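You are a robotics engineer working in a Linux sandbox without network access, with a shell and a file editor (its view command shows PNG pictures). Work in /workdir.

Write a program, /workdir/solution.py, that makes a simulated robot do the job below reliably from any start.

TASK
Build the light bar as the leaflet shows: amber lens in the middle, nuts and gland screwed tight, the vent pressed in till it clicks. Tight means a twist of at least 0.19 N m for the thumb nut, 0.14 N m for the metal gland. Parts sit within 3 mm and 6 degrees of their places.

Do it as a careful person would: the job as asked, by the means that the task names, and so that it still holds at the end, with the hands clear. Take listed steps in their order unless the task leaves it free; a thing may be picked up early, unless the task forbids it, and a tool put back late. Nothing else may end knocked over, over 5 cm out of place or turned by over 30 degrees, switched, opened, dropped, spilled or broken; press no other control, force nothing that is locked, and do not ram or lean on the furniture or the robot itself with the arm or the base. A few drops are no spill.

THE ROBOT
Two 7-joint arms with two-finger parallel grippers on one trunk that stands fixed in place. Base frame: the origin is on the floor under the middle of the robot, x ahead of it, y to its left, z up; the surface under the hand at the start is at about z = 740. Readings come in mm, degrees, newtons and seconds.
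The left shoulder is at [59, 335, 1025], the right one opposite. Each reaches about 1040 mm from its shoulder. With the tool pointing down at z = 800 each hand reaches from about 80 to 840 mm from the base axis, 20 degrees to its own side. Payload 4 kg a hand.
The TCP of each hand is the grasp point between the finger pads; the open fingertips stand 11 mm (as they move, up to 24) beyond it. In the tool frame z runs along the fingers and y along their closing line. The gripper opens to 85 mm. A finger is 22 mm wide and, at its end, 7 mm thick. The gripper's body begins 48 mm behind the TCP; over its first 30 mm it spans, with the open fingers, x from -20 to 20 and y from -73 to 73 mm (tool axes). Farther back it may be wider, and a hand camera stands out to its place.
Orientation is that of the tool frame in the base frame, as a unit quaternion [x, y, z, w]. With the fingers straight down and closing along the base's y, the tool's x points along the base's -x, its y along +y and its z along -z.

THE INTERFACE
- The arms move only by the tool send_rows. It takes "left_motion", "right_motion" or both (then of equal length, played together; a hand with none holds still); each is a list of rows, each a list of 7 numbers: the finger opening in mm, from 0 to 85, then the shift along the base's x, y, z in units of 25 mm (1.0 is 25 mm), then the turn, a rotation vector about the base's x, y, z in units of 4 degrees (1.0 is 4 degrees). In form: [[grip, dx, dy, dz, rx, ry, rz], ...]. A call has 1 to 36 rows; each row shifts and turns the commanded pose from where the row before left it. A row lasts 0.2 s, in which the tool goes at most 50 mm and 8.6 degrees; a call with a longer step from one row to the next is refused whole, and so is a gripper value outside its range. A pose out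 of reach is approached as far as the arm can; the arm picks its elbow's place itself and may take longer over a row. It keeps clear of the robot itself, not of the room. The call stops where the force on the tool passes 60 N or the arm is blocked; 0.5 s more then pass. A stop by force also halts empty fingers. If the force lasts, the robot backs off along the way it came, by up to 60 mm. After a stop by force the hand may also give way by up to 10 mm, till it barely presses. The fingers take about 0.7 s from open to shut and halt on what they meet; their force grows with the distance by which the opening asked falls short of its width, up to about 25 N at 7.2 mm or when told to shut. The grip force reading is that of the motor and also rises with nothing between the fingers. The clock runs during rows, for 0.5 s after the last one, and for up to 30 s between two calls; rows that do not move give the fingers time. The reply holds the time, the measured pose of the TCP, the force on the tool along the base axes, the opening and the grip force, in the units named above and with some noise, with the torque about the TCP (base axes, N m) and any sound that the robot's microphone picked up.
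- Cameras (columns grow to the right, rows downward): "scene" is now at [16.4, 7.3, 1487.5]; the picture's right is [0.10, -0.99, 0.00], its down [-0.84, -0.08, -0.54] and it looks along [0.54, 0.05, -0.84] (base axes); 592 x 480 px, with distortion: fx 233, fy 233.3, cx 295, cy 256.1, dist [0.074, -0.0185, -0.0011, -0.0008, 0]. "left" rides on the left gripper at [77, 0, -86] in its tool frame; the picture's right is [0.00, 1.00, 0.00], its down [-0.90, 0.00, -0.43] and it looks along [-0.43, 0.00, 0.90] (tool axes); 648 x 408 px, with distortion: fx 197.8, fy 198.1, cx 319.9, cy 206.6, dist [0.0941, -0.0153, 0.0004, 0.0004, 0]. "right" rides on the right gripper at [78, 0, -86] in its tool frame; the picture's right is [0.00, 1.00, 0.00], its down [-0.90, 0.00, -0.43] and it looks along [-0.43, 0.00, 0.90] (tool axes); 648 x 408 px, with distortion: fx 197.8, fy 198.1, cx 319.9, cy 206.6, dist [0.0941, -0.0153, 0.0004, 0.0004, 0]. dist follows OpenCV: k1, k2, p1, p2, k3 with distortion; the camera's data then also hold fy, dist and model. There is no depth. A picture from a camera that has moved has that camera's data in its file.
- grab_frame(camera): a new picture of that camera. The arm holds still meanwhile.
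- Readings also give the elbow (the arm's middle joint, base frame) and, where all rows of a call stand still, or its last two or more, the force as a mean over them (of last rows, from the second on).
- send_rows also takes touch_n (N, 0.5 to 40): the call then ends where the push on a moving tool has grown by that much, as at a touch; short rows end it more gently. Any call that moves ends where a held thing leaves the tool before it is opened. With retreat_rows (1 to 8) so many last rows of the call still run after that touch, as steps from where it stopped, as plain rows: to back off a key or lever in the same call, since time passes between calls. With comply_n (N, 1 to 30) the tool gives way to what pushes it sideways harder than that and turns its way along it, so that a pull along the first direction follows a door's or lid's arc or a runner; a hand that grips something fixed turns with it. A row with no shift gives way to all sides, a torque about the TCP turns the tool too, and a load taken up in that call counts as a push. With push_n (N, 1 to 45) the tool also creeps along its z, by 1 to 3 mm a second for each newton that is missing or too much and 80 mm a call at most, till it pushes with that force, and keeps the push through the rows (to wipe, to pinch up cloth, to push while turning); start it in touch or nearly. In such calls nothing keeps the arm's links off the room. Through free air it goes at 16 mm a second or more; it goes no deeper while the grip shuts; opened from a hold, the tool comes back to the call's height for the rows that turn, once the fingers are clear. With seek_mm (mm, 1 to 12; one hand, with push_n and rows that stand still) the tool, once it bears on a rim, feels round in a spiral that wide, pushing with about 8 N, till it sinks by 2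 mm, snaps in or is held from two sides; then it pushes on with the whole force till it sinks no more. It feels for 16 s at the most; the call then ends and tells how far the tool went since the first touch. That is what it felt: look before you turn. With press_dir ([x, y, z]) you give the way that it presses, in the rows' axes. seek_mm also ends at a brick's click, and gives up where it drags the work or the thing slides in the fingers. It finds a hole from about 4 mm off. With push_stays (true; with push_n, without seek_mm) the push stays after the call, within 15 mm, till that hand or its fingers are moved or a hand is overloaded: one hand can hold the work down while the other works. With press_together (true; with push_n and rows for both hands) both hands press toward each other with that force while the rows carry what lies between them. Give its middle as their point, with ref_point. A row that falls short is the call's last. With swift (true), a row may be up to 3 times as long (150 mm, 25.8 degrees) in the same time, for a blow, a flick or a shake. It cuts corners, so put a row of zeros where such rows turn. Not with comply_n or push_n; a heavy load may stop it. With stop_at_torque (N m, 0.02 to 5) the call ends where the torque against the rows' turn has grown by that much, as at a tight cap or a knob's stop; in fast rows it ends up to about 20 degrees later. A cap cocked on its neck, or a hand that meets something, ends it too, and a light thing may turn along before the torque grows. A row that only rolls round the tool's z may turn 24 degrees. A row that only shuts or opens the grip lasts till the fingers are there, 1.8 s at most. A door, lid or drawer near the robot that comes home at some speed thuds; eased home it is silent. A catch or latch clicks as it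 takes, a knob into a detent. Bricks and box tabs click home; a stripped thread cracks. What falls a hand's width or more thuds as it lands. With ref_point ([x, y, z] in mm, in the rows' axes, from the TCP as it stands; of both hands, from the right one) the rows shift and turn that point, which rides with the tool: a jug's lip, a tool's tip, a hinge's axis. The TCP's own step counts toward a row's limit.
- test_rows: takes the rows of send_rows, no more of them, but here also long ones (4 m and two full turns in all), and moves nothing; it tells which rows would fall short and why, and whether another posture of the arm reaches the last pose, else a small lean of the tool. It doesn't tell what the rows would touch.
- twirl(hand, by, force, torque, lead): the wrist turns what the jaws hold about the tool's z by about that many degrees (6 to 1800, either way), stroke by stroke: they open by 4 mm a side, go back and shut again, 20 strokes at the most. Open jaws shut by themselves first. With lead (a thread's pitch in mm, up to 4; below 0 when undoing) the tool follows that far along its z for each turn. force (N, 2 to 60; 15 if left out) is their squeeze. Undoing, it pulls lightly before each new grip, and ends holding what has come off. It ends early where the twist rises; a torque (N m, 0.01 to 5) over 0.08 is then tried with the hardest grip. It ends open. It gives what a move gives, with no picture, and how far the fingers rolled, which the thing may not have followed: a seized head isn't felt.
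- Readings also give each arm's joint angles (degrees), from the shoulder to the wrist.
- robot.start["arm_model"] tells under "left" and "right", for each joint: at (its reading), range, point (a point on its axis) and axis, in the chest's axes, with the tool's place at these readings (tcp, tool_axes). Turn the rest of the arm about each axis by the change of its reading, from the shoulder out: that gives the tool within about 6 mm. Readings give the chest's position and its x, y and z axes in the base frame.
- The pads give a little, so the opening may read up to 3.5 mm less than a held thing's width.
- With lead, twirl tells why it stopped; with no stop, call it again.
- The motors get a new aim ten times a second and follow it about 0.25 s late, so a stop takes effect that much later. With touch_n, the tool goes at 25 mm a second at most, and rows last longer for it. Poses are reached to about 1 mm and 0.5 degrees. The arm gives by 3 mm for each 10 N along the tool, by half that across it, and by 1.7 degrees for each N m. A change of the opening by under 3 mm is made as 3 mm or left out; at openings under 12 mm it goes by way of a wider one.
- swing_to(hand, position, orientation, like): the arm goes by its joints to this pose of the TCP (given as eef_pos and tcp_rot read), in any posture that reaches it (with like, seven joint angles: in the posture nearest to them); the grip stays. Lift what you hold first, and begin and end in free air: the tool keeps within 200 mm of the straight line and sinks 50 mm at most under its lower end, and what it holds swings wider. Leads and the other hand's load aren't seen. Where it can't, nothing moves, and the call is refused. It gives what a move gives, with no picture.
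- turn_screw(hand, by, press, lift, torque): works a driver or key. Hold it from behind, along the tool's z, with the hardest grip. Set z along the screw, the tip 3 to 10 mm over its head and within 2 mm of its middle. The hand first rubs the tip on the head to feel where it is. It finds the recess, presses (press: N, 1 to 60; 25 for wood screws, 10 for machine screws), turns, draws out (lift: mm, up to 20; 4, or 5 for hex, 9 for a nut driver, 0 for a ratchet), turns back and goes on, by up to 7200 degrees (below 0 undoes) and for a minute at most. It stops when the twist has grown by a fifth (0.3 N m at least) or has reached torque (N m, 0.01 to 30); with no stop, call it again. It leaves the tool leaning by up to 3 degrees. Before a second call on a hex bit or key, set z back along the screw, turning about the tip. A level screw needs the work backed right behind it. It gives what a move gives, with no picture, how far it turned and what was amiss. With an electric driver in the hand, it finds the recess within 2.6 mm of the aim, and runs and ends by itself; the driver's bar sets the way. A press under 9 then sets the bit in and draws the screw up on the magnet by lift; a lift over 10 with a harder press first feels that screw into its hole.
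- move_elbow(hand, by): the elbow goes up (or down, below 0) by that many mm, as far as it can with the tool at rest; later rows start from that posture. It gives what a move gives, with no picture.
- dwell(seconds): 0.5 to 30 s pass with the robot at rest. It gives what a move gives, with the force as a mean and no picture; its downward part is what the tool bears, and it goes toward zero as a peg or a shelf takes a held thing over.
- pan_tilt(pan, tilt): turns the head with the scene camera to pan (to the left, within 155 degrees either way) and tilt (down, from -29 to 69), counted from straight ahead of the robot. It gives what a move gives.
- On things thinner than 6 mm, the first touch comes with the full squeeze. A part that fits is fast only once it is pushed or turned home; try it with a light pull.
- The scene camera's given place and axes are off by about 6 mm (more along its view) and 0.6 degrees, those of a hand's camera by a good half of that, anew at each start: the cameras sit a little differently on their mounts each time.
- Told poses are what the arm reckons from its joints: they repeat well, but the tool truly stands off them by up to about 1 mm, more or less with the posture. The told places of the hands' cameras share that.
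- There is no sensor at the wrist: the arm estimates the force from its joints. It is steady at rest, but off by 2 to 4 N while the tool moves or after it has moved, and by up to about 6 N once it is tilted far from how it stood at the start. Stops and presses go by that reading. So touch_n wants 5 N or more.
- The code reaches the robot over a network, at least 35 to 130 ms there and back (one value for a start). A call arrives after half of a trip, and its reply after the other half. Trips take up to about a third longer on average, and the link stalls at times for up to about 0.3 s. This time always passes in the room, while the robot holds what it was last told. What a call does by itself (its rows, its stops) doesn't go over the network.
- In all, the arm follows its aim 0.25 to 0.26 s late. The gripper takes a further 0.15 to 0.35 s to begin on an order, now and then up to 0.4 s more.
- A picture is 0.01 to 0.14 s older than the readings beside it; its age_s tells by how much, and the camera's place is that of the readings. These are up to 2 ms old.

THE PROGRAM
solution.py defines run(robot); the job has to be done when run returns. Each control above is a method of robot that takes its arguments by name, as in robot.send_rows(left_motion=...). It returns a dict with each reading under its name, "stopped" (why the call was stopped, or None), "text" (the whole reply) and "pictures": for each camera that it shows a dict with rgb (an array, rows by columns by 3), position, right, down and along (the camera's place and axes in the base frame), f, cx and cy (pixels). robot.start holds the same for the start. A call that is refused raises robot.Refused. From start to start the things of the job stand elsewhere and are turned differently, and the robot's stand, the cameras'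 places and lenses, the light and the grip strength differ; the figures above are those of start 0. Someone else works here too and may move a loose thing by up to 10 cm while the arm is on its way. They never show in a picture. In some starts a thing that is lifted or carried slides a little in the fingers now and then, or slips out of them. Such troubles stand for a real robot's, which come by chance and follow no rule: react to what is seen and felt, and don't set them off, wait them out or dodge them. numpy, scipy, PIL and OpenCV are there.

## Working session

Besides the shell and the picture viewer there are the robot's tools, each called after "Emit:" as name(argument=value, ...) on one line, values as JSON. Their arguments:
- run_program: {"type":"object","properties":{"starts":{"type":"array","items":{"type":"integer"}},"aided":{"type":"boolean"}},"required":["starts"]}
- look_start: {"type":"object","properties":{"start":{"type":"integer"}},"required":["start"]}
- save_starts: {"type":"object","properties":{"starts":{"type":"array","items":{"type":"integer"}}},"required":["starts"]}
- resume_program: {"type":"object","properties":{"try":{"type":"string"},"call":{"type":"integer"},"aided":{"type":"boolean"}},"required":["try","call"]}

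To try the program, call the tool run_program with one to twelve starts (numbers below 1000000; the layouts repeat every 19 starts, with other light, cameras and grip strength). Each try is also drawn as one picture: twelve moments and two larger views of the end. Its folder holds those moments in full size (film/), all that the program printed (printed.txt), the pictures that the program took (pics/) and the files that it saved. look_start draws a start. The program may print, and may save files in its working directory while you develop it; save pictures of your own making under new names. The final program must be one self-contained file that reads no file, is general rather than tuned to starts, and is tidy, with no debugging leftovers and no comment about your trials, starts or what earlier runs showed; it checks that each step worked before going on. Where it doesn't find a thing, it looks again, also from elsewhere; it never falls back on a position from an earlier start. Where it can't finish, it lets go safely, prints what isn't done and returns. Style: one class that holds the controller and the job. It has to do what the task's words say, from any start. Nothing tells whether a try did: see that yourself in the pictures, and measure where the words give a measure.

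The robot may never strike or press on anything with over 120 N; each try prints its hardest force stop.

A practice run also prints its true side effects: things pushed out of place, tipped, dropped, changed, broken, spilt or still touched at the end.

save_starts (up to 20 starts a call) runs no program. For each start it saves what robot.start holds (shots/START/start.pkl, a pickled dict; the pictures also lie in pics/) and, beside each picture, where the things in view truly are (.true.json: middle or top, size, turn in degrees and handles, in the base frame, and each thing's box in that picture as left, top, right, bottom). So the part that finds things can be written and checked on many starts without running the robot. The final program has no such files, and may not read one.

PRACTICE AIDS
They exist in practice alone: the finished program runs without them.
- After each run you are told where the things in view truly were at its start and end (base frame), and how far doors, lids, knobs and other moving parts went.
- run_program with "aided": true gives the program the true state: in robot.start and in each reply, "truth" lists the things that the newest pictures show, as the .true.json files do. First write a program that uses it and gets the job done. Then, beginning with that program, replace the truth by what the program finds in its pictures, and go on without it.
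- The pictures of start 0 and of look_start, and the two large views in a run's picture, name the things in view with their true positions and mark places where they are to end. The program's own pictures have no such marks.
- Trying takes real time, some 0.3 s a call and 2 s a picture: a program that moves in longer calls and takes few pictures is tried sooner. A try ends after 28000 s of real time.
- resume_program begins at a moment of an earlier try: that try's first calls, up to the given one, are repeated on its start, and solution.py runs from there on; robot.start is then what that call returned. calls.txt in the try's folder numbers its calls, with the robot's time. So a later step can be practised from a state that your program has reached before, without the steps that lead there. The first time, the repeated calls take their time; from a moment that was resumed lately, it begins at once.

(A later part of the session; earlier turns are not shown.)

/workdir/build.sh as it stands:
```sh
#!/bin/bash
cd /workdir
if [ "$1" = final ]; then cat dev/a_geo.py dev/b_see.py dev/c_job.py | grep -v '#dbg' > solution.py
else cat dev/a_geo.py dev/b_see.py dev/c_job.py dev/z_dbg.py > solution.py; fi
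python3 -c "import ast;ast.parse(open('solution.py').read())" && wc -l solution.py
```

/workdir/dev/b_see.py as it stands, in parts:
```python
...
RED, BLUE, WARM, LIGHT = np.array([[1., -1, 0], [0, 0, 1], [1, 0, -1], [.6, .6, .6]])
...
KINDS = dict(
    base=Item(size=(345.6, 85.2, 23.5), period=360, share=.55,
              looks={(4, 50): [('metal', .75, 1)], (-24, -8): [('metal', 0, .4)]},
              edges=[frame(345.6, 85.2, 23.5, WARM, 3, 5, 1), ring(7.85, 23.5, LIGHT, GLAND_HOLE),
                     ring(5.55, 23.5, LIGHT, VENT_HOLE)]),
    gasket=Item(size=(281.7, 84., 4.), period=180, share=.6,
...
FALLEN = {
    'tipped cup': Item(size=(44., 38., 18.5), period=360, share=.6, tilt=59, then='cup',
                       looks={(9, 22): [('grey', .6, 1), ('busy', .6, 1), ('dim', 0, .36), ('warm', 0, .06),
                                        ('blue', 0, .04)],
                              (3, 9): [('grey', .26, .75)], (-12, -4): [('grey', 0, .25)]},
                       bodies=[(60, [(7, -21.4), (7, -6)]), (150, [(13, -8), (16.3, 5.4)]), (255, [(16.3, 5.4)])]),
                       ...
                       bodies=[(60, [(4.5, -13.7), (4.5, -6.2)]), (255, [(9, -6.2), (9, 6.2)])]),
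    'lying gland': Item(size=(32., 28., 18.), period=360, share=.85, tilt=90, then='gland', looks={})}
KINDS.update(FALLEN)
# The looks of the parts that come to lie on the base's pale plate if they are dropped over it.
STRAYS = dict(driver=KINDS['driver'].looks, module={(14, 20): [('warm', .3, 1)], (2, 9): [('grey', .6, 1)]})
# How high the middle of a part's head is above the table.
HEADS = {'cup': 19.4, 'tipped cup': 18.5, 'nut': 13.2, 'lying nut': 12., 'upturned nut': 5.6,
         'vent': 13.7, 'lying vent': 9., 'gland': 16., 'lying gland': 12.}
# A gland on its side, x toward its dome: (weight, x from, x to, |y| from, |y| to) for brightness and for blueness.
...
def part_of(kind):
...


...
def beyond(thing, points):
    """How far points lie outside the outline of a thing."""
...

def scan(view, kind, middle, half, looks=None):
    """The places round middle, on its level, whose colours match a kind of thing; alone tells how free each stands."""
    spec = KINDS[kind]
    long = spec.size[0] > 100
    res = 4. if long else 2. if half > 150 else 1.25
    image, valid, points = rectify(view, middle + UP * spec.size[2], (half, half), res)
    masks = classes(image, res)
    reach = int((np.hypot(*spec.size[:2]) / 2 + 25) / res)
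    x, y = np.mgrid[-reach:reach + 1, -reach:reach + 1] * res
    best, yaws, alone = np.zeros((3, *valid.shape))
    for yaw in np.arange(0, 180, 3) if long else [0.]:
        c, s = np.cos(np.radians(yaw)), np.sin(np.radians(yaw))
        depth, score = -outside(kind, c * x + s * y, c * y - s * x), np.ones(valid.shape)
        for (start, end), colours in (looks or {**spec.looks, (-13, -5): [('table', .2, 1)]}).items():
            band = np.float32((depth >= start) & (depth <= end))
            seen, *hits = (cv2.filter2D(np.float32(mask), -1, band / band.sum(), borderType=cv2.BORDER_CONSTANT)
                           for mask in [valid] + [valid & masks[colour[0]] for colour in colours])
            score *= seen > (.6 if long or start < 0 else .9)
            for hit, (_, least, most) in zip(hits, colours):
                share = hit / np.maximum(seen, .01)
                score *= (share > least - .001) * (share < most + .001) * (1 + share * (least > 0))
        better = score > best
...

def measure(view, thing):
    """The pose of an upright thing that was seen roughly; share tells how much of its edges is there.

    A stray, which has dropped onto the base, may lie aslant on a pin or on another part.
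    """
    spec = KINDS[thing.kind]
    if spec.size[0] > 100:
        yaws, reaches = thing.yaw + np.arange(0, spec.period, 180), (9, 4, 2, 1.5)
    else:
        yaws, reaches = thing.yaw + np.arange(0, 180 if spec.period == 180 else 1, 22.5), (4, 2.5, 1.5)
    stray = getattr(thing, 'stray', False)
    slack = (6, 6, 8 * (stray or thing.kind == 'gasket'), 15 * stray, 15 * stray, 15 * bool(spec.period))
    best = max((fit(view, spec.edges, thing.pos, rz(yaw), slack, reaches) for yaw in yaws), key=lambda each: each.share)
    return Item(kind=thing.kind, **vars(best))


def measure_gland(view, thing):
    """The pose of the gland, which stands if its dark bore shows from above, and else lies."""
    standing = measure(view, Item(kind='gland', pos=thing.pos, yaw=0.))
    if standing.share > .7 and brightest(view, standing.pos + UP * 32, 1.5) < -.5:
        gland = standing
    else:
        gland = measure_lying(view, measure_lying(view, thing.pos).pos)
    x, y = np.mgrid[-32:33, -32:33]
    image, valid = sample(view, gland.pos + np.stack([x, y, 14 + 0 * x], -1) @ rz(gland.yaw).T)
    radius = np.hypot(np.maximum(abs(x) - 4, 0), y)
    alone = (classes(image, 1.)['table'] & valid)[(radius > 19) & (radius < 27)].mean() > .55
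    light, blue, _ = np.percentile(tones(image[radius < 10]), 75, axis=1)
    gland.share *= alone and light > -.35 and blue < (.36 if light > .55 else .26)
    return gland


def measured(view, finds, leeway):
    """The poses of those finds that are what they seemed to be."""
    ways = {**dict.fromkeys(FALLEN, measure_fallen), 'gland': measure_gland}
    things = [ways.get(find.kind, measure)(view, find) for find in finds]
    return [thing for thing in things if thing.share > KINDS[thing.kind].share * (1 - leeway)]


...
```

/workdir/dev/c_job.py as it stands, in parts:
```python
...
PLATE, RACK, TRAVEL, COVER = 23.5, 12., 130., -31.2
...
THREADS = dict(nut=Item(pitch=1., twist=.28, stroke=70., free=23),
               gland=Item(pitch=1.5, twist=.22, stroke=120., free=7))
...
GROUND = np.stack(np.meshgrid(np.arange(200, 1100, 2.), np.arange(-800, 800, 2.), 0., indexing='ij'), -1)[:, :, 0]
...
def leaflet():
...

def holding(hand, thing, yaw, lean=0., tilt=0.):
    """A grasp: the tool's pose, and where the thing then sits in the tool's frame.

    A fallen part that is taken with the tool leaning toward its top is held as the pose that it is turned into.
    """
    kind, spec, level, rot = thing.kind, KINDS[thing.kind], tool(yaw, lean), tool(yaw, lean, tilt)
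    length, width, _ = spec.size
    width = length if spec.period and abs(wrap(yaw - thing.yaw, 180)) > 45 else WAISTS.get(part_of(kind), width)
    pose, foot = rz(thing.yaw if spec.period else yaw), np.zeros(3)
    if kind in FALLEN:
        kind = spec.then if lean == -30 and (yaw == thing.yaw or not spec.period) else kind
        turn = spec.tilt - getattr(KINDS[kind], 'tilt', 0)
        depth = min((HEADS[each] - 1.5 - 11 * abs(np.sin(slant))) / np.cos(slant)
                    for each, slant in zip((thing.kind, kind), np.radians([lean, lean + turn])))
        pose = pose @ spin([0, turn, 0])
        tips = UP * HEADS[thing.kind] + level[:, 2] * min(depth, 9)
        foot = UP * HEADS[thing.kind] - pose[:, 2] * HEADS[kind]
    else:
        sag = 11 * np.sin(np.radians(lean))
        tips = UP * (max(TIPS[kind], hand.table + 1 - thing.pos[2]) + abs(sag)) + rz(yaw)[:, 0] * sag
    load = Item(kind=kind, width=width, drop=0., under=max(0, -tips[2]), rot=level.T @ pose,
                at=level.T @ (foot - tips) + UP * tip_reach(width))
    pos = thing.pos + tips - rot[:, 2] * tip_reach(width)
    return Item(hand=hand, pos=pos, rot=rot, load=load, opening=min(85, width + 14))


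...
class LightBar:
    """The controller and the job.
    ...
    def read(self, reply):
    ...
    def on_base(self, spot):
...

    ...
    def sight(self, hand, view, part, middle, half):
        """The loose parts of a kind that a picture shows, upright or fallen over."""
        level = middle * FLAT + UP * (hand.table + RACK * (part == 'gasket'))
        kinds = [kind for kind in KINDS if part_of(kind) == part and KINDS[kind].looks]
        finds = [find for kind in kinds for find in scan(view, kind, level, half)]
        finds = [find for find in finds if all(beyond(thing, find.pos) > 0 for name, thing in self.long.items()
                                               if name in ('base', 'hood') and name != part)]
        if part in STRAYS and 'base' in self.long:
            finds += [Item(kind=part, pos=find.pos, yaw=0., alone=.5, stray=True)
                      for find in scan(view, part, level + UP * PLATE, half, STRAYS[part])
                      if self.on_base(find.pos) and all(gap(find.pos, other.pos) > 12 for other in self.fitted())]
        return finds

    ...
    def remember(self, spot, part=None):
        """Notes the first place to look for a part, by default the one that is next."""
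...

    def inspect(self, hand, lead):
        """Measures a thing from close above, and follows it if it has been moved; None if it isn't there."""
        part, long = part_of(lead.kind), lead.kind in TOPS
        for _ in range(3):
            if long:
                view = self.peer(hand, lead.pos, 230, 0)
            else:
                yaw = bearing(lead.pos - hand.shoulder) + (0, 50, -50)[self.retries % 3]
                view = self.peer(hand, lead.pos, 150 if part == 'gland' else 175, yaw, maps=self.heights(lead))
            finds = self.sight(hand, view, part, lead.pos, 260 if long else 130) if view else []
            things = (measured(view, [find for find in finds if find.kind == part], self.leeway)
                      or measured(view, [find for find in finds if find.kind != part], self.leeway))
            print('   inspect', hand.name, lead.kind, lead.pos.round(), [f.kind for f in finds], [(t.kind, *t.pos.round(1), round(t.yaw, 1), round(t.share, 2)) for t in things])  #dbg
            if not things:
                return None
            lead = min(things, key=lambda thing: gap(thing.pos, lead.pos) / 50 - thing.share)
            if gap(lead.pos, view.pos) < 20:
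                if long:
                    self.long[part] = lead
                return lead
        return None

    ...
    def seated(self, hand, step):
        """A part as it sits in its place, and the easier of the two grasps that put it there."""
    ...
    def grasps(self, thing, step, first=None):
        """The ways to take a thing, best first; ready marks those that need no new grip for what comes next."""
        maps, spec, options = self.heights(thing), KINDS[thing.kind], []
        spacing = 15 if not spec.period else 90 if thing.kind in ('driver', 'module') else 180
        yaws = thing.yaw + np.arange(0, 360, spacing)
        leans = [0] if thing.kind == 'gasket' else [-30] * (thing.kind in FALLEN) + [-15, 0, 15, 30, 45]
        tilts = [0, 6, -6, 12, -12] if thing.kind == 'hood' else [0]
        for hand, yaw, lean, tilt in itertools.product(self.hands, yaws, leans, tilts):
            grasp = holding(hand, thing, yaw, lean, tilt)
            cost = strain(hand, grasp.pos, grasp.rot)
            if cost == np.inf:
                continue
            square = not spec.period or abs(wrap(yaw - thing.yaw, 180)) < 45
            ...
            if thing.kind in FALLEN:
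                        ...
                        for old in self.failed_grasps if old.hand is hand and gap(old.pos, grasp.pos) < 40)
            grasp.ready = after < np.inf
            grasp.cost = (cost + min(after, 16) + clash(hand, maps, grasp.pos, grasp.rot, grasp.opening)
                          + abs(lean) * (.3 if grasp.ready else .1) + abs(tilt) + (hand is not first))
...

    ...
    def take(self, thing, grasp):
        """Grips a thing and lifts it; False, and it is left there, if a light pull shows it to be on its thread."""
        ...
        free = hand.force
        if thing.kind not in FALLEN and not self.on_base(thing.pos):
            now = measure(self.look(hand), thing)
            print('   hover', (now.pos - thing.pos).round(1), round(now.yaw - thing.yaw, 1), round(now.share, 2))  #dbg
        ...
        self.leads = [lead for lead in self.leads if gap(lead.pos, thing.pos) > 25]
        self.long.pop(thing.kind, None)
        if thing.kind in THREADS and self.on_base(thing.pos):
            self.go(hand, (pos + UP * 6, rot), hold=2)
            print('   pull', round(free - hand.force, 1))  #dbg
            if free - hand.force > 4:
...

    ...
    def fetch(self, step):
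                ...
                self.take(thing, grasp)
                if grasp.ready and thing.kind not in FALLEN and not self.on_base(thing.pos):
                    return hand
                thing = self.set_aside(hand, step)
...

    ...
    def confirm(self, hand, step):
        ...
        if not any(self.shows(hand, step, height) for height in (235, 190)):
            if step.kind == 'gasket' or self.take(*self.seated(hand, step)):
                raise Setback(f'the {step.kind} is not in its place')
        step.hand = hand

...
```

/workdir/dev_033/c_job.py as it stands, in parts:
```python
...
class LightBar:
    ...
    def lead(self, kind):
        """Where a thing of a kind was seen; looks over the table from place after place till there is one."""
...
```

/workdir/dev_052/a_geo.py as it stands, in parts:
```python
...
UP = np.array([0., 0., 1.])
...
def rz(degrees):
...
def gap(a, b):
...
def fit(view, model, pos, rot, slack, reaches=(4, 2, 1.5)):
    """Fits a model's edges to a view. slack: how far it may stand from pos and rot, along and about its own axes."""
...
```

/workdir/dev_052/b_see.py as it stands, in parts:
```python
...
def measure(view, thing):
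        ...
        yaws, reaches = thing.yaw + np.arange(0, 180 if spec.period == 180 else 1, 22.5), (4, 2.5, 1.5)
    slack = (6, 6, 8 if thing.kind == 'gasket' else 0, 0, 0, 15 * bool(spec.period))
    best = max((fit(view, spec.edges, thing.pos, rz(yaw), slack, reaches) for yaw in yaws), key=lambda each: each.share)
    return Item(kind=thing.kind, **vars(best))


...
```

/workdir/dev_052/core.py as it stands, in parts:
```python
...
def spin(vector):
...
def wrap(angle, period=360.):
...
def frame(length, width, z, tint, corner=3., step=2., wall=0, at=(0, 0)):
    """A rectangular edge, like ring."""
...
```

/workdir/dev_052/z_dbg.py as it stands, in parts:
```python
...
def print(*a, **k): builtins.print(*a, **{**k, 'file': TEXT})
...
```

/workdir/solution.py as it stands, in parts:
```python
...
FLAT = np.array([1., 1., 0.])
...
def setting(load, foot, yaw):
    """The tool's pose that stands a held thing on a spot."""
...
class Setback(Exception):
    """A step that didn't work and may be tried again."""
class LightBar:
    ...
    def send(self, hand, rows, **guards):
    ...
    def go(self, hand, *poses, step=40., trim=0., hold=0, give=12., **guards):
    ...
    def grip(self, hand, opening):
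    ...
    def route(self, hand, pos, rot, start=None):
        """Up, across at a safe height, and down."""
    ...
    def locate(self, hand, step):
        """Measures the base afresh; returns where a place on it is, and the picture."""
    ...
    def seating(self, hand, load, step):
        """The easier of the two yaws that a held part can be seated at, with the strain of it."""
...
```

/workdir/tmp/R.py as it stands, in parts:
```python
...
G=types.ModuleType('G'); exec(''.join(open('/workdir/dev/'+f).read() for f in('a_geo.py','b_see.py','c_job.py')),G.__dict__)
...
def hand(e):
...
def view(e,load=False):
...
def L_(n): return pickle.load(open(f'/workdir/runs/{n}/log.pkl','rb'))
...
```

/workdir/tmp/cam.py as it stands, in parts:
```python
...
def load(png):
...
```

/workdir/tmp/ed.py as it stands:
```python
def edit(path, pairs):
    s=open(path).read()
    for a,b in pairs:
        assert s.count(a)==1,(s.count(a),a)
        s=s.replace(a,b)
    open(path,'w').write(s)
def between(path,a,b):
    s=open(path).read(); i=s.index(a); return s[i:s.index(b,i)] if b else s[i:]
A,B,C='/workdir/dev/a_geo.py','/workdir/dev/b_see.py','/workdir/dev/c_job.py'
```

```bash
cd /workdir && python3 - <<'E'
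import sys; sys.path.insert(0,'tmp')
from ed import *
edit(B,[
("""def measure(view, thing):
    \"\"\"The pose of an upright thing that was seen roughly; share tells how much of its edges is there.

    A stray, which has dropped onto the base, may lie aslant on a pin or on another part.
    \"\"\"
""","""def measure(view, thing):
    \"\"\"The pose of a level thing that was seen roughly; share tells how much of its edges is there.\"\"\"
"""),
("""    stray = getattr(thing, 'stray', False)
    slack = (6, 6, 8 * (stray or thing.kind == 'gasket'), 15 * stray, 15 * stray, 15 * bool(spec.period))
""","""    slack = (6, 6, 8 if thing.kind == 'gasket' else 0, 0, 0, 15 * bool(spec.period))
"""),
("np.arange(0, 180 if spec.period == 180 else 1, 22.5)","np.arange(0, 180 if spec.period else 1, 22.5)"),
("""def measure_gland(view, thing):
""","""def measure_stray(view, thing):
    \"\"\"The pose of a part that may lie aslant, as if it lay level under the middle of its top.\"\"\"
    spec = KINDS[part_of(thing.kind)]
    top = UP * spec.size[2]
    starts = (rz(yaw) @ spin(tilt) for yaw in np.arange(0, 360, 22.5) for tilt in ((0, 0, 0), (40, 0, 0), (0, 40, 0)))
    best = max((fit(view, spec.edges, thing.pos + top - rot @ top + UP * 9 * (rot[2, 2] < .9), rot,
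                    (6, 6, 8, 20, 20, 15), (6, 4, 2.5, 1.5)) for rot in starts), key=lambda each: each.share)
    return Item(kind=part_of(thing.kind), pos=best.pos + best.rot @ top - top, yaw=best.yaw, share=best.share,
                slope=best.rot[:, 2])


def measure_gland(view, thing):
"""),
("""    ways = {**dict.fromkeys(FALLEN, measure_fallen), 'gland': measure_gland}
""","""    ways = {**{kind: measure_fallen for kind, spec in FALLEN.items() if hasattr(spec, 'bodies')},
            **dict.fromkeys(STRAYS, measure_stray), 'gland': measure_gland}
"""),
("""    'lying gland': Item(size=(32., 28., 18.), period=360, share=.85, tilt=90, then='gland', looks={})}
KINDS.update(FALLEN)
# The looks of the parts that come to lie on the base's pale plate if they are dropped over it.
STRAYS = dict(driver=KINDS['driver'].looks, module={(14, 20): [('warm', .3, 1)], (2, 9): [('grey', .6, 1)]})
""","""    'lying gland': Item(size=(32., 28., 18.), period=360, share=.85, tilt=90, then='gland', looks={}),
    'standing module': Item(size=(38.1, 38.1, 38.1), period=360, share=.8, tilt=90, then='module',
                            looks={(15, 20): [('white', .7, 1)], (2, 11): [('pale', .12, .5), ('warm', 0, .05)],
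                                   (-13, -6): [('white', 0, .2)]},
                            edges=[frame(9.2, 38.1, 38.1, -BLUE, 2, 1.5, 1)]),
    'upturned module': Item(size=(38.1, 38.1, 9.2), period=360, share=.8, tilt=180, then='standing module',
                            looks={(2, 20): [('grey', .8, 1), ('pale', .4, 1)], (-14, -9): [('white', 0, .2)]},
                            edges=[frame(38.1, 38.1, 9.2, -BLUE, 4, 2, 1)])}
# Parts that have dropped onto the base's plate or lean against something.
STRAYS = {'stray driver': KINDS['driver'],
          'stray module': Item(size=(38.1, 38.1, 9.2), looks={(14, 20): [('warm', .3, 1)], (2, 9): [('grey', .6, 1)]})}
KINDS.update({**FALLEN, **STRAYS})
"""),
("""# How high the middle of a part's head is above the table.
""","""# How high the middle of a part's head is above the table; a module is let go from a little higher.
"""),
("""'gland': 16., 'lying gland': 12.}""","""'gland': 16., 'lying gland': 12.,
         'module': 11., 'standing module': 19., 'upturned module': 4.6}"""),
("def scan(view, kind, middle, half, looks=None):","def scan(view, kind, middle, half, least_free=.2):"),
("(looks or {**spec.looks, (-13, -5): [('table', .2, 1)]}).items()","{**spec.looks, (-13, -5): [('table', least_free, 1)]}.items()"),
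])
edit(C,[
("""        if part in STRAYS and 'base' in self.long:
            finds += [Item(kind=part, pos=find.pos, yaw=0., alone=.5, stray=True)
                      for find in scan(view, part, level + UP * PLATE, half, STRAYS[part])
                      if self.on_base(find.pos)""","""        if 'stray ' + part in STRAYS and 'base' in self.long:
            finds += [Item(**{**vars(find), 'alone': .5})
                      for find in scan(view, 'stray ' + part, level + UP * PLATE, half, 0)
                      if self.on_base(find.pos)"""),
("""            things = (measured(view, [find for find in finds if find.kind == part], self.leeway)
                      or measured(view, [find for find in finds if find.kind != part], self.leeway))
""","""            first = [find.kind == part or self.on_base(find.pos) for find in finds]
            things = (measured(view, itertools.compress(finds, first), self.leeway)
                      or measured(view, itertools.compress(finds, np.logical_not(first)), self.leeway))
"""),
("""            lead = min(things, key=lambda thing: gap(thing.pos, lead.pos) / 50 - thing.share)
""","""            known, lead = lead.yaw, min(things, key=lambda thing: gap(thing.pos, lead.pos) / 50 - thing.share)
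            if lead.kind == 'standing module':
                # Both its faces look alike from above: if it is laid down on the wrong one, it is turned over again.
                lead.yaw = known + wrap(lead.yaw - known, 180)
"""),
("""            grasp.ready = after < np.inf
""","""            cost += 60 * abs(grasp.rot[:, 1] @ getattr(thing, 'slope', grasp.rot[:, 2]))
            grasp.ready = after < np.inf
"""),
("""        if thing.kind not in FALLEN and not self.on_base(thing.pos):
""","""        if standing_free(thing) and not self.on_base(thing.pos):
"""),
("""                if grasp.ready and thing.kind not in FALLEN and not self.on_base(thing.pos):
""","""                if grasp.ready and standing_free(thing):
"""),
("""def holding(hand""","""def standing_free(thing):
    \"\"\"Whether a part was found level on its own foot.\"\"\"
    return thing.kind not in FALLEN and not hasattr(thing, 'slope')


def holding(hand"""),
("""        self.long.pop(thing.kind, None)
        if thing.kind in THREADS""","""        self.long.pop(thing.kind, None)
        if thing.kind == 'hood':
            self.ground[beyond(thing, GROUND) < 5] = 1
        if thing.kind in THREADS"""),
("""            if step.kind == 'gasket' or self.take(*self.seated(hand, step)):
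""","""            thing, grasp = self.seated(hand, step)
            self.remember(thing.pos)
            if step.kind in ('driver', 'module', 'gasket') or self.take(thing, grasp):
"""),
])
E
cd tmp && cat > t1.py <<'E'
from R import *
import time,re
for run in ('055_start10','055_start7','055_start16','055_start3'):
    L=L_(run); t=open(f'/workdir/runs/{run}/dev.txt').read()
    idx=[int(re.search(r'\[(\d+) inspect',t[m.end():])[1]) for m in re.finditer(r'LET GO [dm]|held thing left',t)]+([95] if run[-2:]=='10' else [])
    for i in sorted(set(idx)):
        e=L[i]; v=view(e); b=e['base']; job=G.LightBar.__new__(G.LightBar); job.long={'base':G.Item(kind='base',pos=b[0],yaw=b[1],rot=G.rz(b[1]))}
        job.done=[0]*[s.at[0] for s in G.leaflet()].index(e['step'][0])
        t0=time.time(); fs=job.sight(hand(e),v,e['kind'],v.pos,130); th=[(f.kind,G.measured(v,[f],.5)) for f in fs]
        tr=[(x['centre'],x['tilt']) for x in e['truth'] if e['kind'] in x['name'] and G.gap(x['centre'],v.pos)<70]
        print(run[4:],i,[(k[:10],*m[0].pos.round(),round(m[0].share,2),round(np.degrees(np.arccos(getattr(m[0],'slope',G.UP)[2])))) if m else k[:10] for k,m in th],tr,round(time.time()-t0))
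E
python3 t1.py | cut -c1-330
```

```text
start10 36 [('driver', 659.0, 448.0, 740.0, 0.99, 0), ('stray driv', 659.0, 448.0, 742.0, 1.0, 1)] [([659.0, 449.0, 751.0], 0)] 5
start10 48 [('stray modu', 588.0, 38.0, 768.0, 0.98, 15)] [([588.0, 39.0, 773.0], 14)] 6
start10 64 [('stray modu', 632.0, -9.0, 768.0, 1.0, 14)] [([608.0, 31.0, 768.0], 0), ([631.0, -8.0, 773.0], 14)] 5
start10 80 [('module', 544.0, -34.0, 740.0, 0.36, 0), 'standing m', 'standing m', ('stray modu', 543.0, -34.0, 750.0, 1.0, 38)] [([608.0, -16.0, 768.0], 0), ([546.0, -34.0, 755.0], 38)] 8
start10 95 [('module', 547.0, -32.0, 740.0, 0.4, 0), ('standing m', 422.0, -4.0, 740.0, 0.49, 0), ('stray modu', 544.0, -33.0, 737.0, 0.73, 23)] [([546.0, -34.0, 755.0], 38)] 6
start7 34 [('driver', 630.0, 422.0, 740.0, 0.92, 0), ('stray driv', 629.0, 422.0, 743.0, 0.99, 9)] [([629.0, 422.0, 751.0], 0)] 5
start7 38 [('driver', 629.0, 422.0, 740.0, 0.98, 0), ('stray driv', 629.0, 422.0, 743.0, 1.0, 13)] [([629.0, 422.0, 751.0], 0)] 3
start7 53 [('stray modu', 561.0, 28.0, 768.0, 0.96, 10)] [([562.0, 27.0, 772.0], 11)] 4
start7 69 ['upturned m', ('stray modu', 586.0, -16.0, 764.0, 1.0, 0)] [([560.0, 30.0, 768.0], 0), ([586.0, -17.0, 768.0], 0)] 3
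start7 82 ['standing m', ('standing m', 453.0, 265.0, 740.0, 1.0, 0), 'standing m', 'upturned m', 'upturned m'] [([453.0, 265.0, 759.0], 90)] 1
start16 34 [('stray driv', 582.0, 54.0, 767.0, 1.0, 11), ('stray driv', 551.0, 30.0, 768.0, 0.42, 59)] [([583.0, 54.0, 778.0], 11)] 7
start16 53 [('standing m', 670.0, 101.0, 740.0, 0.43, 0), ('standing m', 628.0, 22.0, 740.0, 0.54, 0), 'upturned m', ('stray modu', 609.0, 16.0, 768.0, 1.0, 8)] [([609.0, 18.0, 771.0], 9)] 7
start16 79 ['upturned m', ('stray modu', 589.0, -37.0, 764.0, 1.0, 0)] [([583.0, 6.0, 768.0], 0), ([589.0, -37.0, 768.0], 0)] 6
start16 94 ['upturned m', ('stray modu', 595.0, -78.0, 769.0, 1.0, 13)] [([583.0, -41.0, 768.0], 0), ([595.0, -77.0, 774.0], 13)] 6
start3 34 ['driver', ('stray driv', 662.0, -8.0, 763.0, 1.0, 2), ('stray driv', 662.0, -8.0, 763.0, 1.0, 3)] [([662.0, -8.0, 775.0], 0)] 10
start3 49 [] [([625.0, -48.0, 783.0], 90)] 0
```

```bash
cd /workdir && python3 - <<'E'
import sys; sys.path.insert(0,'tmp')
from ed import *
edit(B,[("""    starts = (rz(yaw) @ spin(tilt) for yaw in np.arange(0, 360, 22.5) for tilt in ((0, 0, 0), (40, 0, 0), (0, 40, 0)))
    best = max((fit(view, spec.edges, thing.pos + top - rot @ top + UP * 9 * (rot[2, 2] < .9), rot,
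                    (6, 6, 8, 20, 20, 15), (6, 4, 2.5, 1.5)) for rot in starts), key=lambda each: each.share)
""","""    starts = [(rz(yaw) @ spin(np.multiply(axis, tilt)), thing.pos + top + UP * tilt / 4) for tilt in (0, 25, 50)
              for axis in np.eye(3)[:2 if tilt else 1] for yaw in np.arange(0, 360 if tilt else 180, 22.5)]
    best = max((fit(view, spec.edges, middle - rot @ top, rot, (6, 6, 8, 20, 20, 15), (6, 4, 2.5, 1.5))
                for rot, middle in starts), key=lambda each: each.share)
""")])
E
cd tmp; sed -i "s/for run in (.*):/for run in ('055_start10',):/" t1.py; python3 t1.py | cut -c1-300; cd ..
cat > dev/z_flip.py <<'E'


def tell(self, hand, what):
    base = self.long['base']
    t = [(((np.array(t['centre']) - base.pos) @ base.rot).round(), t['tilt']) for t in self.robot.grab_frame(camera=hand.name).get('truth') or [] if 'module' in t['name'] and gap(t['centre'], hand.pos) < 90]
    print(what, t)
_find = LightBar.find
def find(self, part):
    thing, step = _find(self, part), self.todo[0]
    if part == 'module' and step.at[0] < -50 and not getattr(step, 'dropped', 0):
        step.dropped, thing.kind = 1, 'upturned module'
    return thing
LightBar.find = find
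_place = LightBar.place
def place(self, hand, step):
    if step.kind == 'module' and not getattr(step, 'dropped', 0):
        step.dropped = 1
        foot, view = self.locate(hand, step)
        pos, rot = setting(hand.load, foot + UP * (step.rim + 14), self.seating(hand, hand.load, step)[1])
        base = self.long['base']
        side = base.rot @ [RNG.uniform(-25, 25), RNG.choice([-1, 1]) * RNG.uniform(46, 56), 0]
        pos = pos * FLAT + side + UP * (hand.table + RNG.uniform(70, 110))
        self.go(hand, *self.route(hand, pos, rot), hold=1)
        self.grip(hand, hand.width + 6); self.send(hand, [[float(hand.opening), 0, 0, 0, 0, 0, 0]] * 3)
        self.grip(hand, hand.load.width - 10)
        tell(self, hand, 'LET GO module')
        raise Setback('LET GO')
    _place(self, hand, step)
LightBar.place = place
_build = LightBar.build
LightBar.build = lambda self, step: step.kind == 'gasket' or _build(self, step)
_survey = LightBar.survey
def survey(self):
    self.surveys = getattr(self, 'surveys', 0) + 1
    if self.surveys > 34: raise RuntimeError('enough')
    _survey(self)
LightBar.survey = survey
ONLY = ('driver', 'module', 'gasket')
E
./build.sh; cat dev/z_flip.py >> solution.py
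```

```text
start10 36 [('driver', 659.0, 448.0, 740.0, 0.99, 0), ('stray driv', 659.0, 448.0, 742.0, 1.0, 1)] [([659.0, 449.0, 751.0], 0)] 5
start10 48 [('stray modu', 588.0, 38.0, 768.0, 0.98, 15)] [([588.0, 39.0, 773.0], 14)] 8
start10 64 [('stray modu', 632.0, -9.0, 768.0, 1.0, 14)] [([608.0, 31.0, 768.0], 0), ([631.0, -8.0, 773.0], 14)] 7
start10 80 [('module', 544.0, -34.0, 740.0, 0.36, 0), 'standing m', 'standing m', ('stray modu', 543.0, -34.0, 750.0, 1.0, 38)] [([608.0, -16.0, 768.0], 0), ([546.0, -34.0, 755.0], 38)] 6
start10 95 [('module', 547.0, -32.0, 740.0, 0.4, 0), ('standing m', 422.0, -4.0, 740.0, 0.49, 0), ('stray modu', 544.0, -33.0, 737.0, 0.73, 23)] [([546.0, -34.0, 755.0], 38)] 6
1337 solution.py
```

Emit:
run_program(starts=[2,6,11], aided=true)

```text
start 2: the program ran to its end; ended at 726 s after 457 calls; force stops 0; side effects: none; picture: runs/056_start2/film.png
truly, at the start (base frame, mm): finned lamp base middle [573.0, -106.0, 759.0], turned -84.0 degrees; potted driver middle [681.0, 202.0, 751.0], turned 68.0 degrees; led module middle [466.0, 363.0, 744.0], turned 151.0 degrees; reflector cup middle [648.0, 128.0, 752.0], turned 37.0 degrees; flood lens middle [676.0, 340.0, 749.0], turned 177.0 degrees; led module middle [421.0, 210.0, 744.0], turned -113.0 degrees; reflector cup middle [754.0, 157.0, 752.0], turned 43.0 degrees; amber lens middle [492.0, 179.0, 749.0], turned -171.0 degrees; led module middle [469.0, 291.0, 744.0], turned 180.0 degrees; reflector cup middle [378.0, 85.0, 752.0], turned -93.0 degrees; flood lens middle [579.0, 128.0, 749.0], turned 87.0 degrees; lamp gasket middle [425.0, -137.0, 754.0], turned -92.0 degrees; lamp hood middle [695.0, -107.0, 761.0], turned -90.0 degrees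; thumb nut middle [507.0, -538.0, 749.0], turned 108.0 degrees; thumb nut middle [393.0, -433.0, 749.0], turned 88.0 degrees; thumb nut middle [444.0, -353.0, 749.0], turned 142.0 degrees
truly, at the end (base frame, mm): finned lamp base middle [573.0, -106.0, 759.0], turned -84.0 degrees; potted driver middle [563.0, -3.0, 775.0], turned -84.0 degrees; led module middle [567.0, -49.0, 768.0], turned 96.0 degrees; reflector cup middle [648.0, 128.0, 752.0], turned 37.0 degrees; flood lens middle [676.0, 340.0, 749.0], turned 177.0 degrees; led module middle [572.0, -95.0, 768.0], turned 96.0 degrees; reflector cup middle [754.0, 157.0, 752.0], turned 43.0 degrees; amber lens middle [492.0, 179.0, 749.0], turned -171.0 degrees; led module middle [576.0, -143.0, 768.0], turned 95.0 degrees; reflector cup middle [378.0, 85.0, 752.0], turned -93.0 degrees; flood lens middle [579.0, 128.0, 749.0], turned 87.0 degrees; lamp gasket middle [425.0, -137.0, 754.0], turned -92.0 degrees; lamp hood middle [695.0, -107.0, 761.0], turned -90.0 degrees; thumb nut middle [507.0, -538.0, 749.0], turned 108.0 degrees; thumb nut middle [393.0, -433.0, 749.0], turned 88.0 degrees; thumb nut middle [444.0, -353.0, 749.0], turned 142.0 degrees
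4 setbacks; The light bar is built.

start 6: the program ran to its end; ended at 741 s after 499 calls; force stops 0; side effects: none; picture: runs/056_start6/film.png
truly, at the start (base frame, mm): finned lamp base middle [637.0, -52.0, 759.0], turned -89.0 degrees; potted driver middle [790.0, 218.0, 751.0], turned -110.0 degrees; led module middle [528.0, 419.0, 744.0], turned 126.0 degrees; reflector cup middle [512.0, 107.0, 752.0], turned -98.0 degrees; flood lens middle [559.0, 207.0, 749.0], turned -96.0 degrees; led module middle [455.0, 342.0, 744.0], turned -129.0 degrees; reflector cup middle [527.0, 320.0, 752.0], turned 40.0 degrees; amber lens middle [694.0, 400.0, 749.0], turned 170.0 degrees; led module middle [683.0, 179.0, 744.0], turned -116.0 degrees; reflector cup middle [716.0, 268.0, 752.0], turned -39.0 degrees; flood lens middle [834.0, 147.0, 749.0], turned -159.0 degrees; lamp gasket middle [504.0, -93.0, 754.0], turned -88.0 degrees; lamp hood middle [799.0, -83.0, 761.0], turned -96.0 degrees; thumb nut middle [536.0, -266.0, 749.0], turned 92.0 degrees; thumb nut middle [500.0, -380.0, 749.0], turned 36.0 degrees; thumb nut middle [419.0, -139.0, 749.0], turned 80.0 degrees
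truly, at the end (base frame, mm): finned lamp base middle [637.0, -52.0, 759.0], turned -89.0 degrees; potted driver middle [636.0, 52.0, 775.0], turned -89.0 degrees; led module middle [636.0, 5.0, 768.0], turned 90.0 degrees; reflector cup middle [512.0, 107.0, 752.0], turned -98.0 degrees; flood lens middle [559.0, 207.0, 749.0], turned -96.0 degrees; led module middle [637.0, -42.0, 768.0], turned 90.0 degrees; reflector cup middle [527.0, 320.0, 752.0], turned 40.0 degrees; amber lens middle [694.0, 400.0, 749.0], turned 170.0 degrees; led module middle [637.0, -88.0, 768.0], turned -89.0 degrees; reflector cup middle [716.0, 268.0, 752.0], turned -39.0 degrees; flood lens middle [834.0, 147.0, 749.0], turned -159.0 degrees; lamp gasket middle [504.0, -93.0, 754.0], turned -88.0 degrees; lamp hood middle [799.0, -83.0, 761.0], turned -96.0 degrees; thumb nut middle [536.0, -266.0, 749.0], turned 92.0 degrees; thumb nut middle [500.0, -380.0, 749.0], turned 36.0 degrees; thumb nut middle [419.0, -139.0, 749.0], turned 80.0 degrees
2 setbacks; The light bar is built.

start 11: the program ran to its end; ended at 1331 s after 805 calls; force stops 0; side effects: none; picture: runs/056_start11/film.png
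truly, at the start (base frame, mm): finned lamp base middle [514.0, 42.0, 759.0], turned -87.0 degrees; potted driver middle [695.0, 209.0, 751.0], turned -38.0 degrees; led module middle [527.0, 318.0, 744.0], turned -36.0 degrees; reflector cup middle [541.0, 399.0, 752.0], turned -177.0 degrees; flood lens middle [586.0, 461.0, 749.0], turned -29.0 degrees; led module middle [331.0, 421.0, 744.0], turned 39.0 degrees; reflector cup middle [421.0, 523.0, 752.0], turned -134.0 degrees; amber lens middle [396.0, 358.0, 749.0], turned 98.0 degrees; led module middle [390.0, 240.0, 744.0], turned 132.0 degrees; reflector cup middle [624.0, 272.0, 752.0], turned 48.0 degrees; flood lens middle [614.0, 187.0, 749.0], turned 5.0 degrees; lamp gasket middle [389.0, 53.0, 754.0], turned -93.0 degrees; lamp hood middle [672.0, -6.0, 761.0], turned 103.0 degrees; thumb nut middle [356.0, -317.0, 749.0], turned 143.0 degrees; thumb nut middle [443.0, -201.0, 749.0], turned 150.0 degrees; thumb nut middle [348.0, -130.0, 749.0], turned 23.0 degrees
truly, at the end (base frame, mm): finned lamp base middle [513.0, 42.0, 759.0], turned -87.0 degrees; potted driver middle [508.0, 146.0, 775.0], turned -87.0 degrees; led module middle [443.0, 89.0, 755.0], turned -97.0 degrees; reflector cup middle [541.0, 399.0, 752.0], turned -177.0 degrees; flood lens middle [586.0, 461.0, 749.0], turned -29.0 degrees; led module middle [513.0, 52.0, 768.0], turned 93.0 degrees; reflector cup middle [421.0, 523.0, 752.0], turned -134.0 degrees; amber lens middle [396.0, 358.0, 749.0], turned 98.0 degrees; led module middle [510.0, 99.0, 768.0], turned 93.0 degrees; reflector cup middle [624.0, 272.0, 752.0], turned 48.0 degrees; flood lens middle [614.0, 187.0, 749.0], turned 5.0 degrees; lamp gasket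 middle [389.0, 53.0, 754.0], turned -93.0 degrees; lamp hood middle [673.0, -6.0, 761.0], turned 103.0 degrees; thumb nut middle [356.0, -317.0, 749.0], turned 143.0 degrees; thumb nut middle [443.0, -201.0, 749.0], turned 150.0 degrees; thumb nut middle [348.0, -130.0, 749.0], turned 23.0 degrees
4 setbacks; RuntimeError: enough
```

```bash
cd /workdir && cp tmp/final_052.py solution.py; for f in runs/056_*/dev.txt; do echo "== $f"; sed -n '/STEP module/,$p' $f | grep -E "STEP|^.*LET GO [dm]|Setback|took|inspect" | sed -E "s/ err .*width//; s/\[[0-9]+ [a-z:]+\]//g; s/Setback: (the )?//; s/inspect (left|right) .*\] \[\('([a-z ]+)'.*, ([0-9.]+)\)\]/see \2 \3/; s/inspect (left|right) .*\] (\[.*\]) \[\]/NONE \2/; s/module/m/g" | grep -v "^LET GO$" | awk '/^STEP/{printf "\n"} {gsub(/^ +/,""); printf "%s | ", substr($0,1,($1=="LET")?130:50)}' | cut -c1-620; echo; done
```

```text
== runs/056_start11/dev.txt

STEP m [-57.2   0. ] 186 | see m 1.0 | took upturned m 38.1 | see m 1.0 | took m 38.1 | left hand was stopped: stopped in row 9 (left hand | m is not in its place | see standing m 0.75 | NONE ['standing m', 'standing m', 'upturned m'] | NONE ['standing m', 'standing m', 'upturned m', 'u | see m 0.99 | took m 38.1 | 
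STEP m [-10.2   0. ] 311 | see m 0.88 | see m 0.95 | took m 38.1 | see m 1.0 | took m 38.1 | LET GO m [(array([10., 79.,  3.]), 180), (array([-55.,   1.,  27.]), 0)] | see standing m 1.0 | see upturned m 1.0 | took upturned m 38.1 | see upturned m 1.0 | took upturned m 38.1 | see standing m 0.94 | took standing m 38.1 | see m 1.0 | took m 38.1 | 
STEP m [36.8  0. ] 591 | NONE ['standing m', 'upturned m'] | NONE ['standing m', 'upturned m'] | NONE ['standing m', 'upturned m'] | NONE ['standing m', 'standing m', 'upturned m'] | NONE ['standing m', 'upturned m'] | NONE [] | NONE ['standing m', 'standing m', 'upturned m'] | NONE ['standing m', 'standing m', 'upturned m', 'u | NONE [] | NONE [] | NONE [] | NONE [] | NONE [] | NONE ['standing m', 'upturned m'] | NONE [] | NONE [] | NONE [] | NONE [] | NONE ['upturned m'] | NONE [] | NONE [] | NONE ['upturned m'] | NONE ['standing m'] | NONE ['standing m', 'upturned m'] | NONE ['standing m'] | NONE [] | NONE [] 

== runs/056_start2/dev.txt

STEP m [-57.2   0. ] 210 | see m 1.0 | took upturned m 38.0 | see m 1.0 | took m 38.0 | 
STEP m [-10.2   0. ] 301 | see m 1.0 | took m 38.0 | LET GO m [(array([-57.,  -1.,  28.]), 0), (array([ 15., -78.,   4.]), 180)] | see standing m 1.0 | see standing m 1.0 | took upturned m 38.0 | see upturned m 1.0 | took upturned m 38.0 | right hand was stopped: stopped in row 4 (right ha | see upturned m 1.0 | took upturned m 38.0 | see standing m 0.94 | took standing m 38.0 | see m 1.0 | took m 38.0 | 
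STEP m [36.8  0. ] 545 | see m 1.0 | m has moved | see m 0.94 | see m 0.99 | took m 38.0 | LET GO m [(array([-11.,   0.,  28.]), 0), (array([ 17., -55.,  17.]), 49)] | see m 1.0 | see m 1.0 | took m 38.0 | see m 1.0 | took m 38.0 | 
STEP gasket [-31.2   0. ] 705 | 

== runs/056_start6/dev.txt

STEP m [-57.2   0. ] 247 | see m 1.0 | took upturned m 38.1 | see standing m 0.94 | took standing m 38.1 | see upturned m 1.0 | took upturned m 38.1 | see m 1.0 | see m 1.0 | took m 38.1 | 
STEP m [-10.2   0. ] 425 | see standing m 1.0 | took upturned m 38.1 | see standing m 0.94 | took standing m 38.1 | see m 1.0 | took m 38.1 | left hand fell short | see m 0.98 | took m 38.1 | 
STEP m [36.8  0. ] 617 | see m 1.0 | took m 38.1 | left hand fell short | see m 0.98 | see m 0.96 | took m 38.1 | 
STEP gasket [-31.2   0. ] 725 | 
```

```bash
cd /workdir && grep -h "('standing module'" runs/056_*/dev.txt | sed -E "s/.*\[([0-9]+) inspect.*\] \[\(/\1 (/; s/ module//g" | cut -c1-170; cd tmp; cat > t2.py <<'E'
from R import *
import re
ims=[]
t=open('/workdir/runs/056_start11/dev.txt').read(); i=int(re.search(r'\[(\d+) inspect',t[t.index('not in its place'):])[1])
t2=open('/workdir/runs/056_start2/dev.txt').read(); j=int(re.search(r'\[(\d+) inspect',t2[t2.index('LET GO m'):])[1])
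for run,idx in (('056_start11',[i-2,i,i+1]),('056_start2',[j,j+1,j+2])):
    L=L_(run)
    for i in idx:
        im=np.ascontiguousarray(L[i]['view']['rgb'][...,::-1]); 
        im=cv2.resize(im[70:330,118:531],(520,327),interpolation=cv2.INTER_CUBIC)
        cv2.putText(im,f"{run} {i} {L[i]['tag']} {L[i]['view']['pos'].round()}",(3,16),0,.55,(0,255,0),2); ims.append(im)
    print([(x['centre'],x['tilt']) for x in L[idx[1]]['truth'] if 'module' in x['name']])
cv2.imwrite('a.png',np.vstack([np.hstack(ims[j:j+3]) for j in range(0,len(ims),3)]))
E
python3 t2.py
```

```text
40 ('standing', 435.0, 94.3, 740.3, -6.7, 0.75)]
58 ('standing', 597.5, 39.7, 740.3, 156.8, 0.81), ('upturned', 590.8, 39.6, 740.3, 66.9, 1.0)]
65 ('standing', 510.5, 664.8, 740.3, 120.2, 0.94)]
44 ('standing', 499.6, -137.2, 740.1, 105.0, 0.8), ('upturned', 496.7, -126.6, 740.1, 15.0, 1.0)]
45 ('standing', 495.9, -137.5, 740.1, 105.0, 0.79), ('upturned', 496.5, -126.8, 740.1, 15.0, 1.0)]
53 ('standing', 608.1, -607.0, 740.1, 60.2, 0.94)]
38 ('standing', 560.0, 543.1, 739.5, 89.9, 0.94)]
51 ('standing', 473.3, 635.5, 739.5, 89.8, 0.82), ('upturned', 488.0, 520.3, 739.5, 30.0, 1.0)]
54 ('standing', 559.2, 424.4, 739.5, 119.6, 0.94)]
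[([443.0, 89.0, 755.0], 144), ([331.0, 421.0, 744.0], 0), ([390.0, 240.0, 744.0], 0)]
[([567.0, -49.0, 768.0], 0), ([497.0, -128.0, 744.0], 180), ([469.0, 291.0, 744.0], 0)]
```

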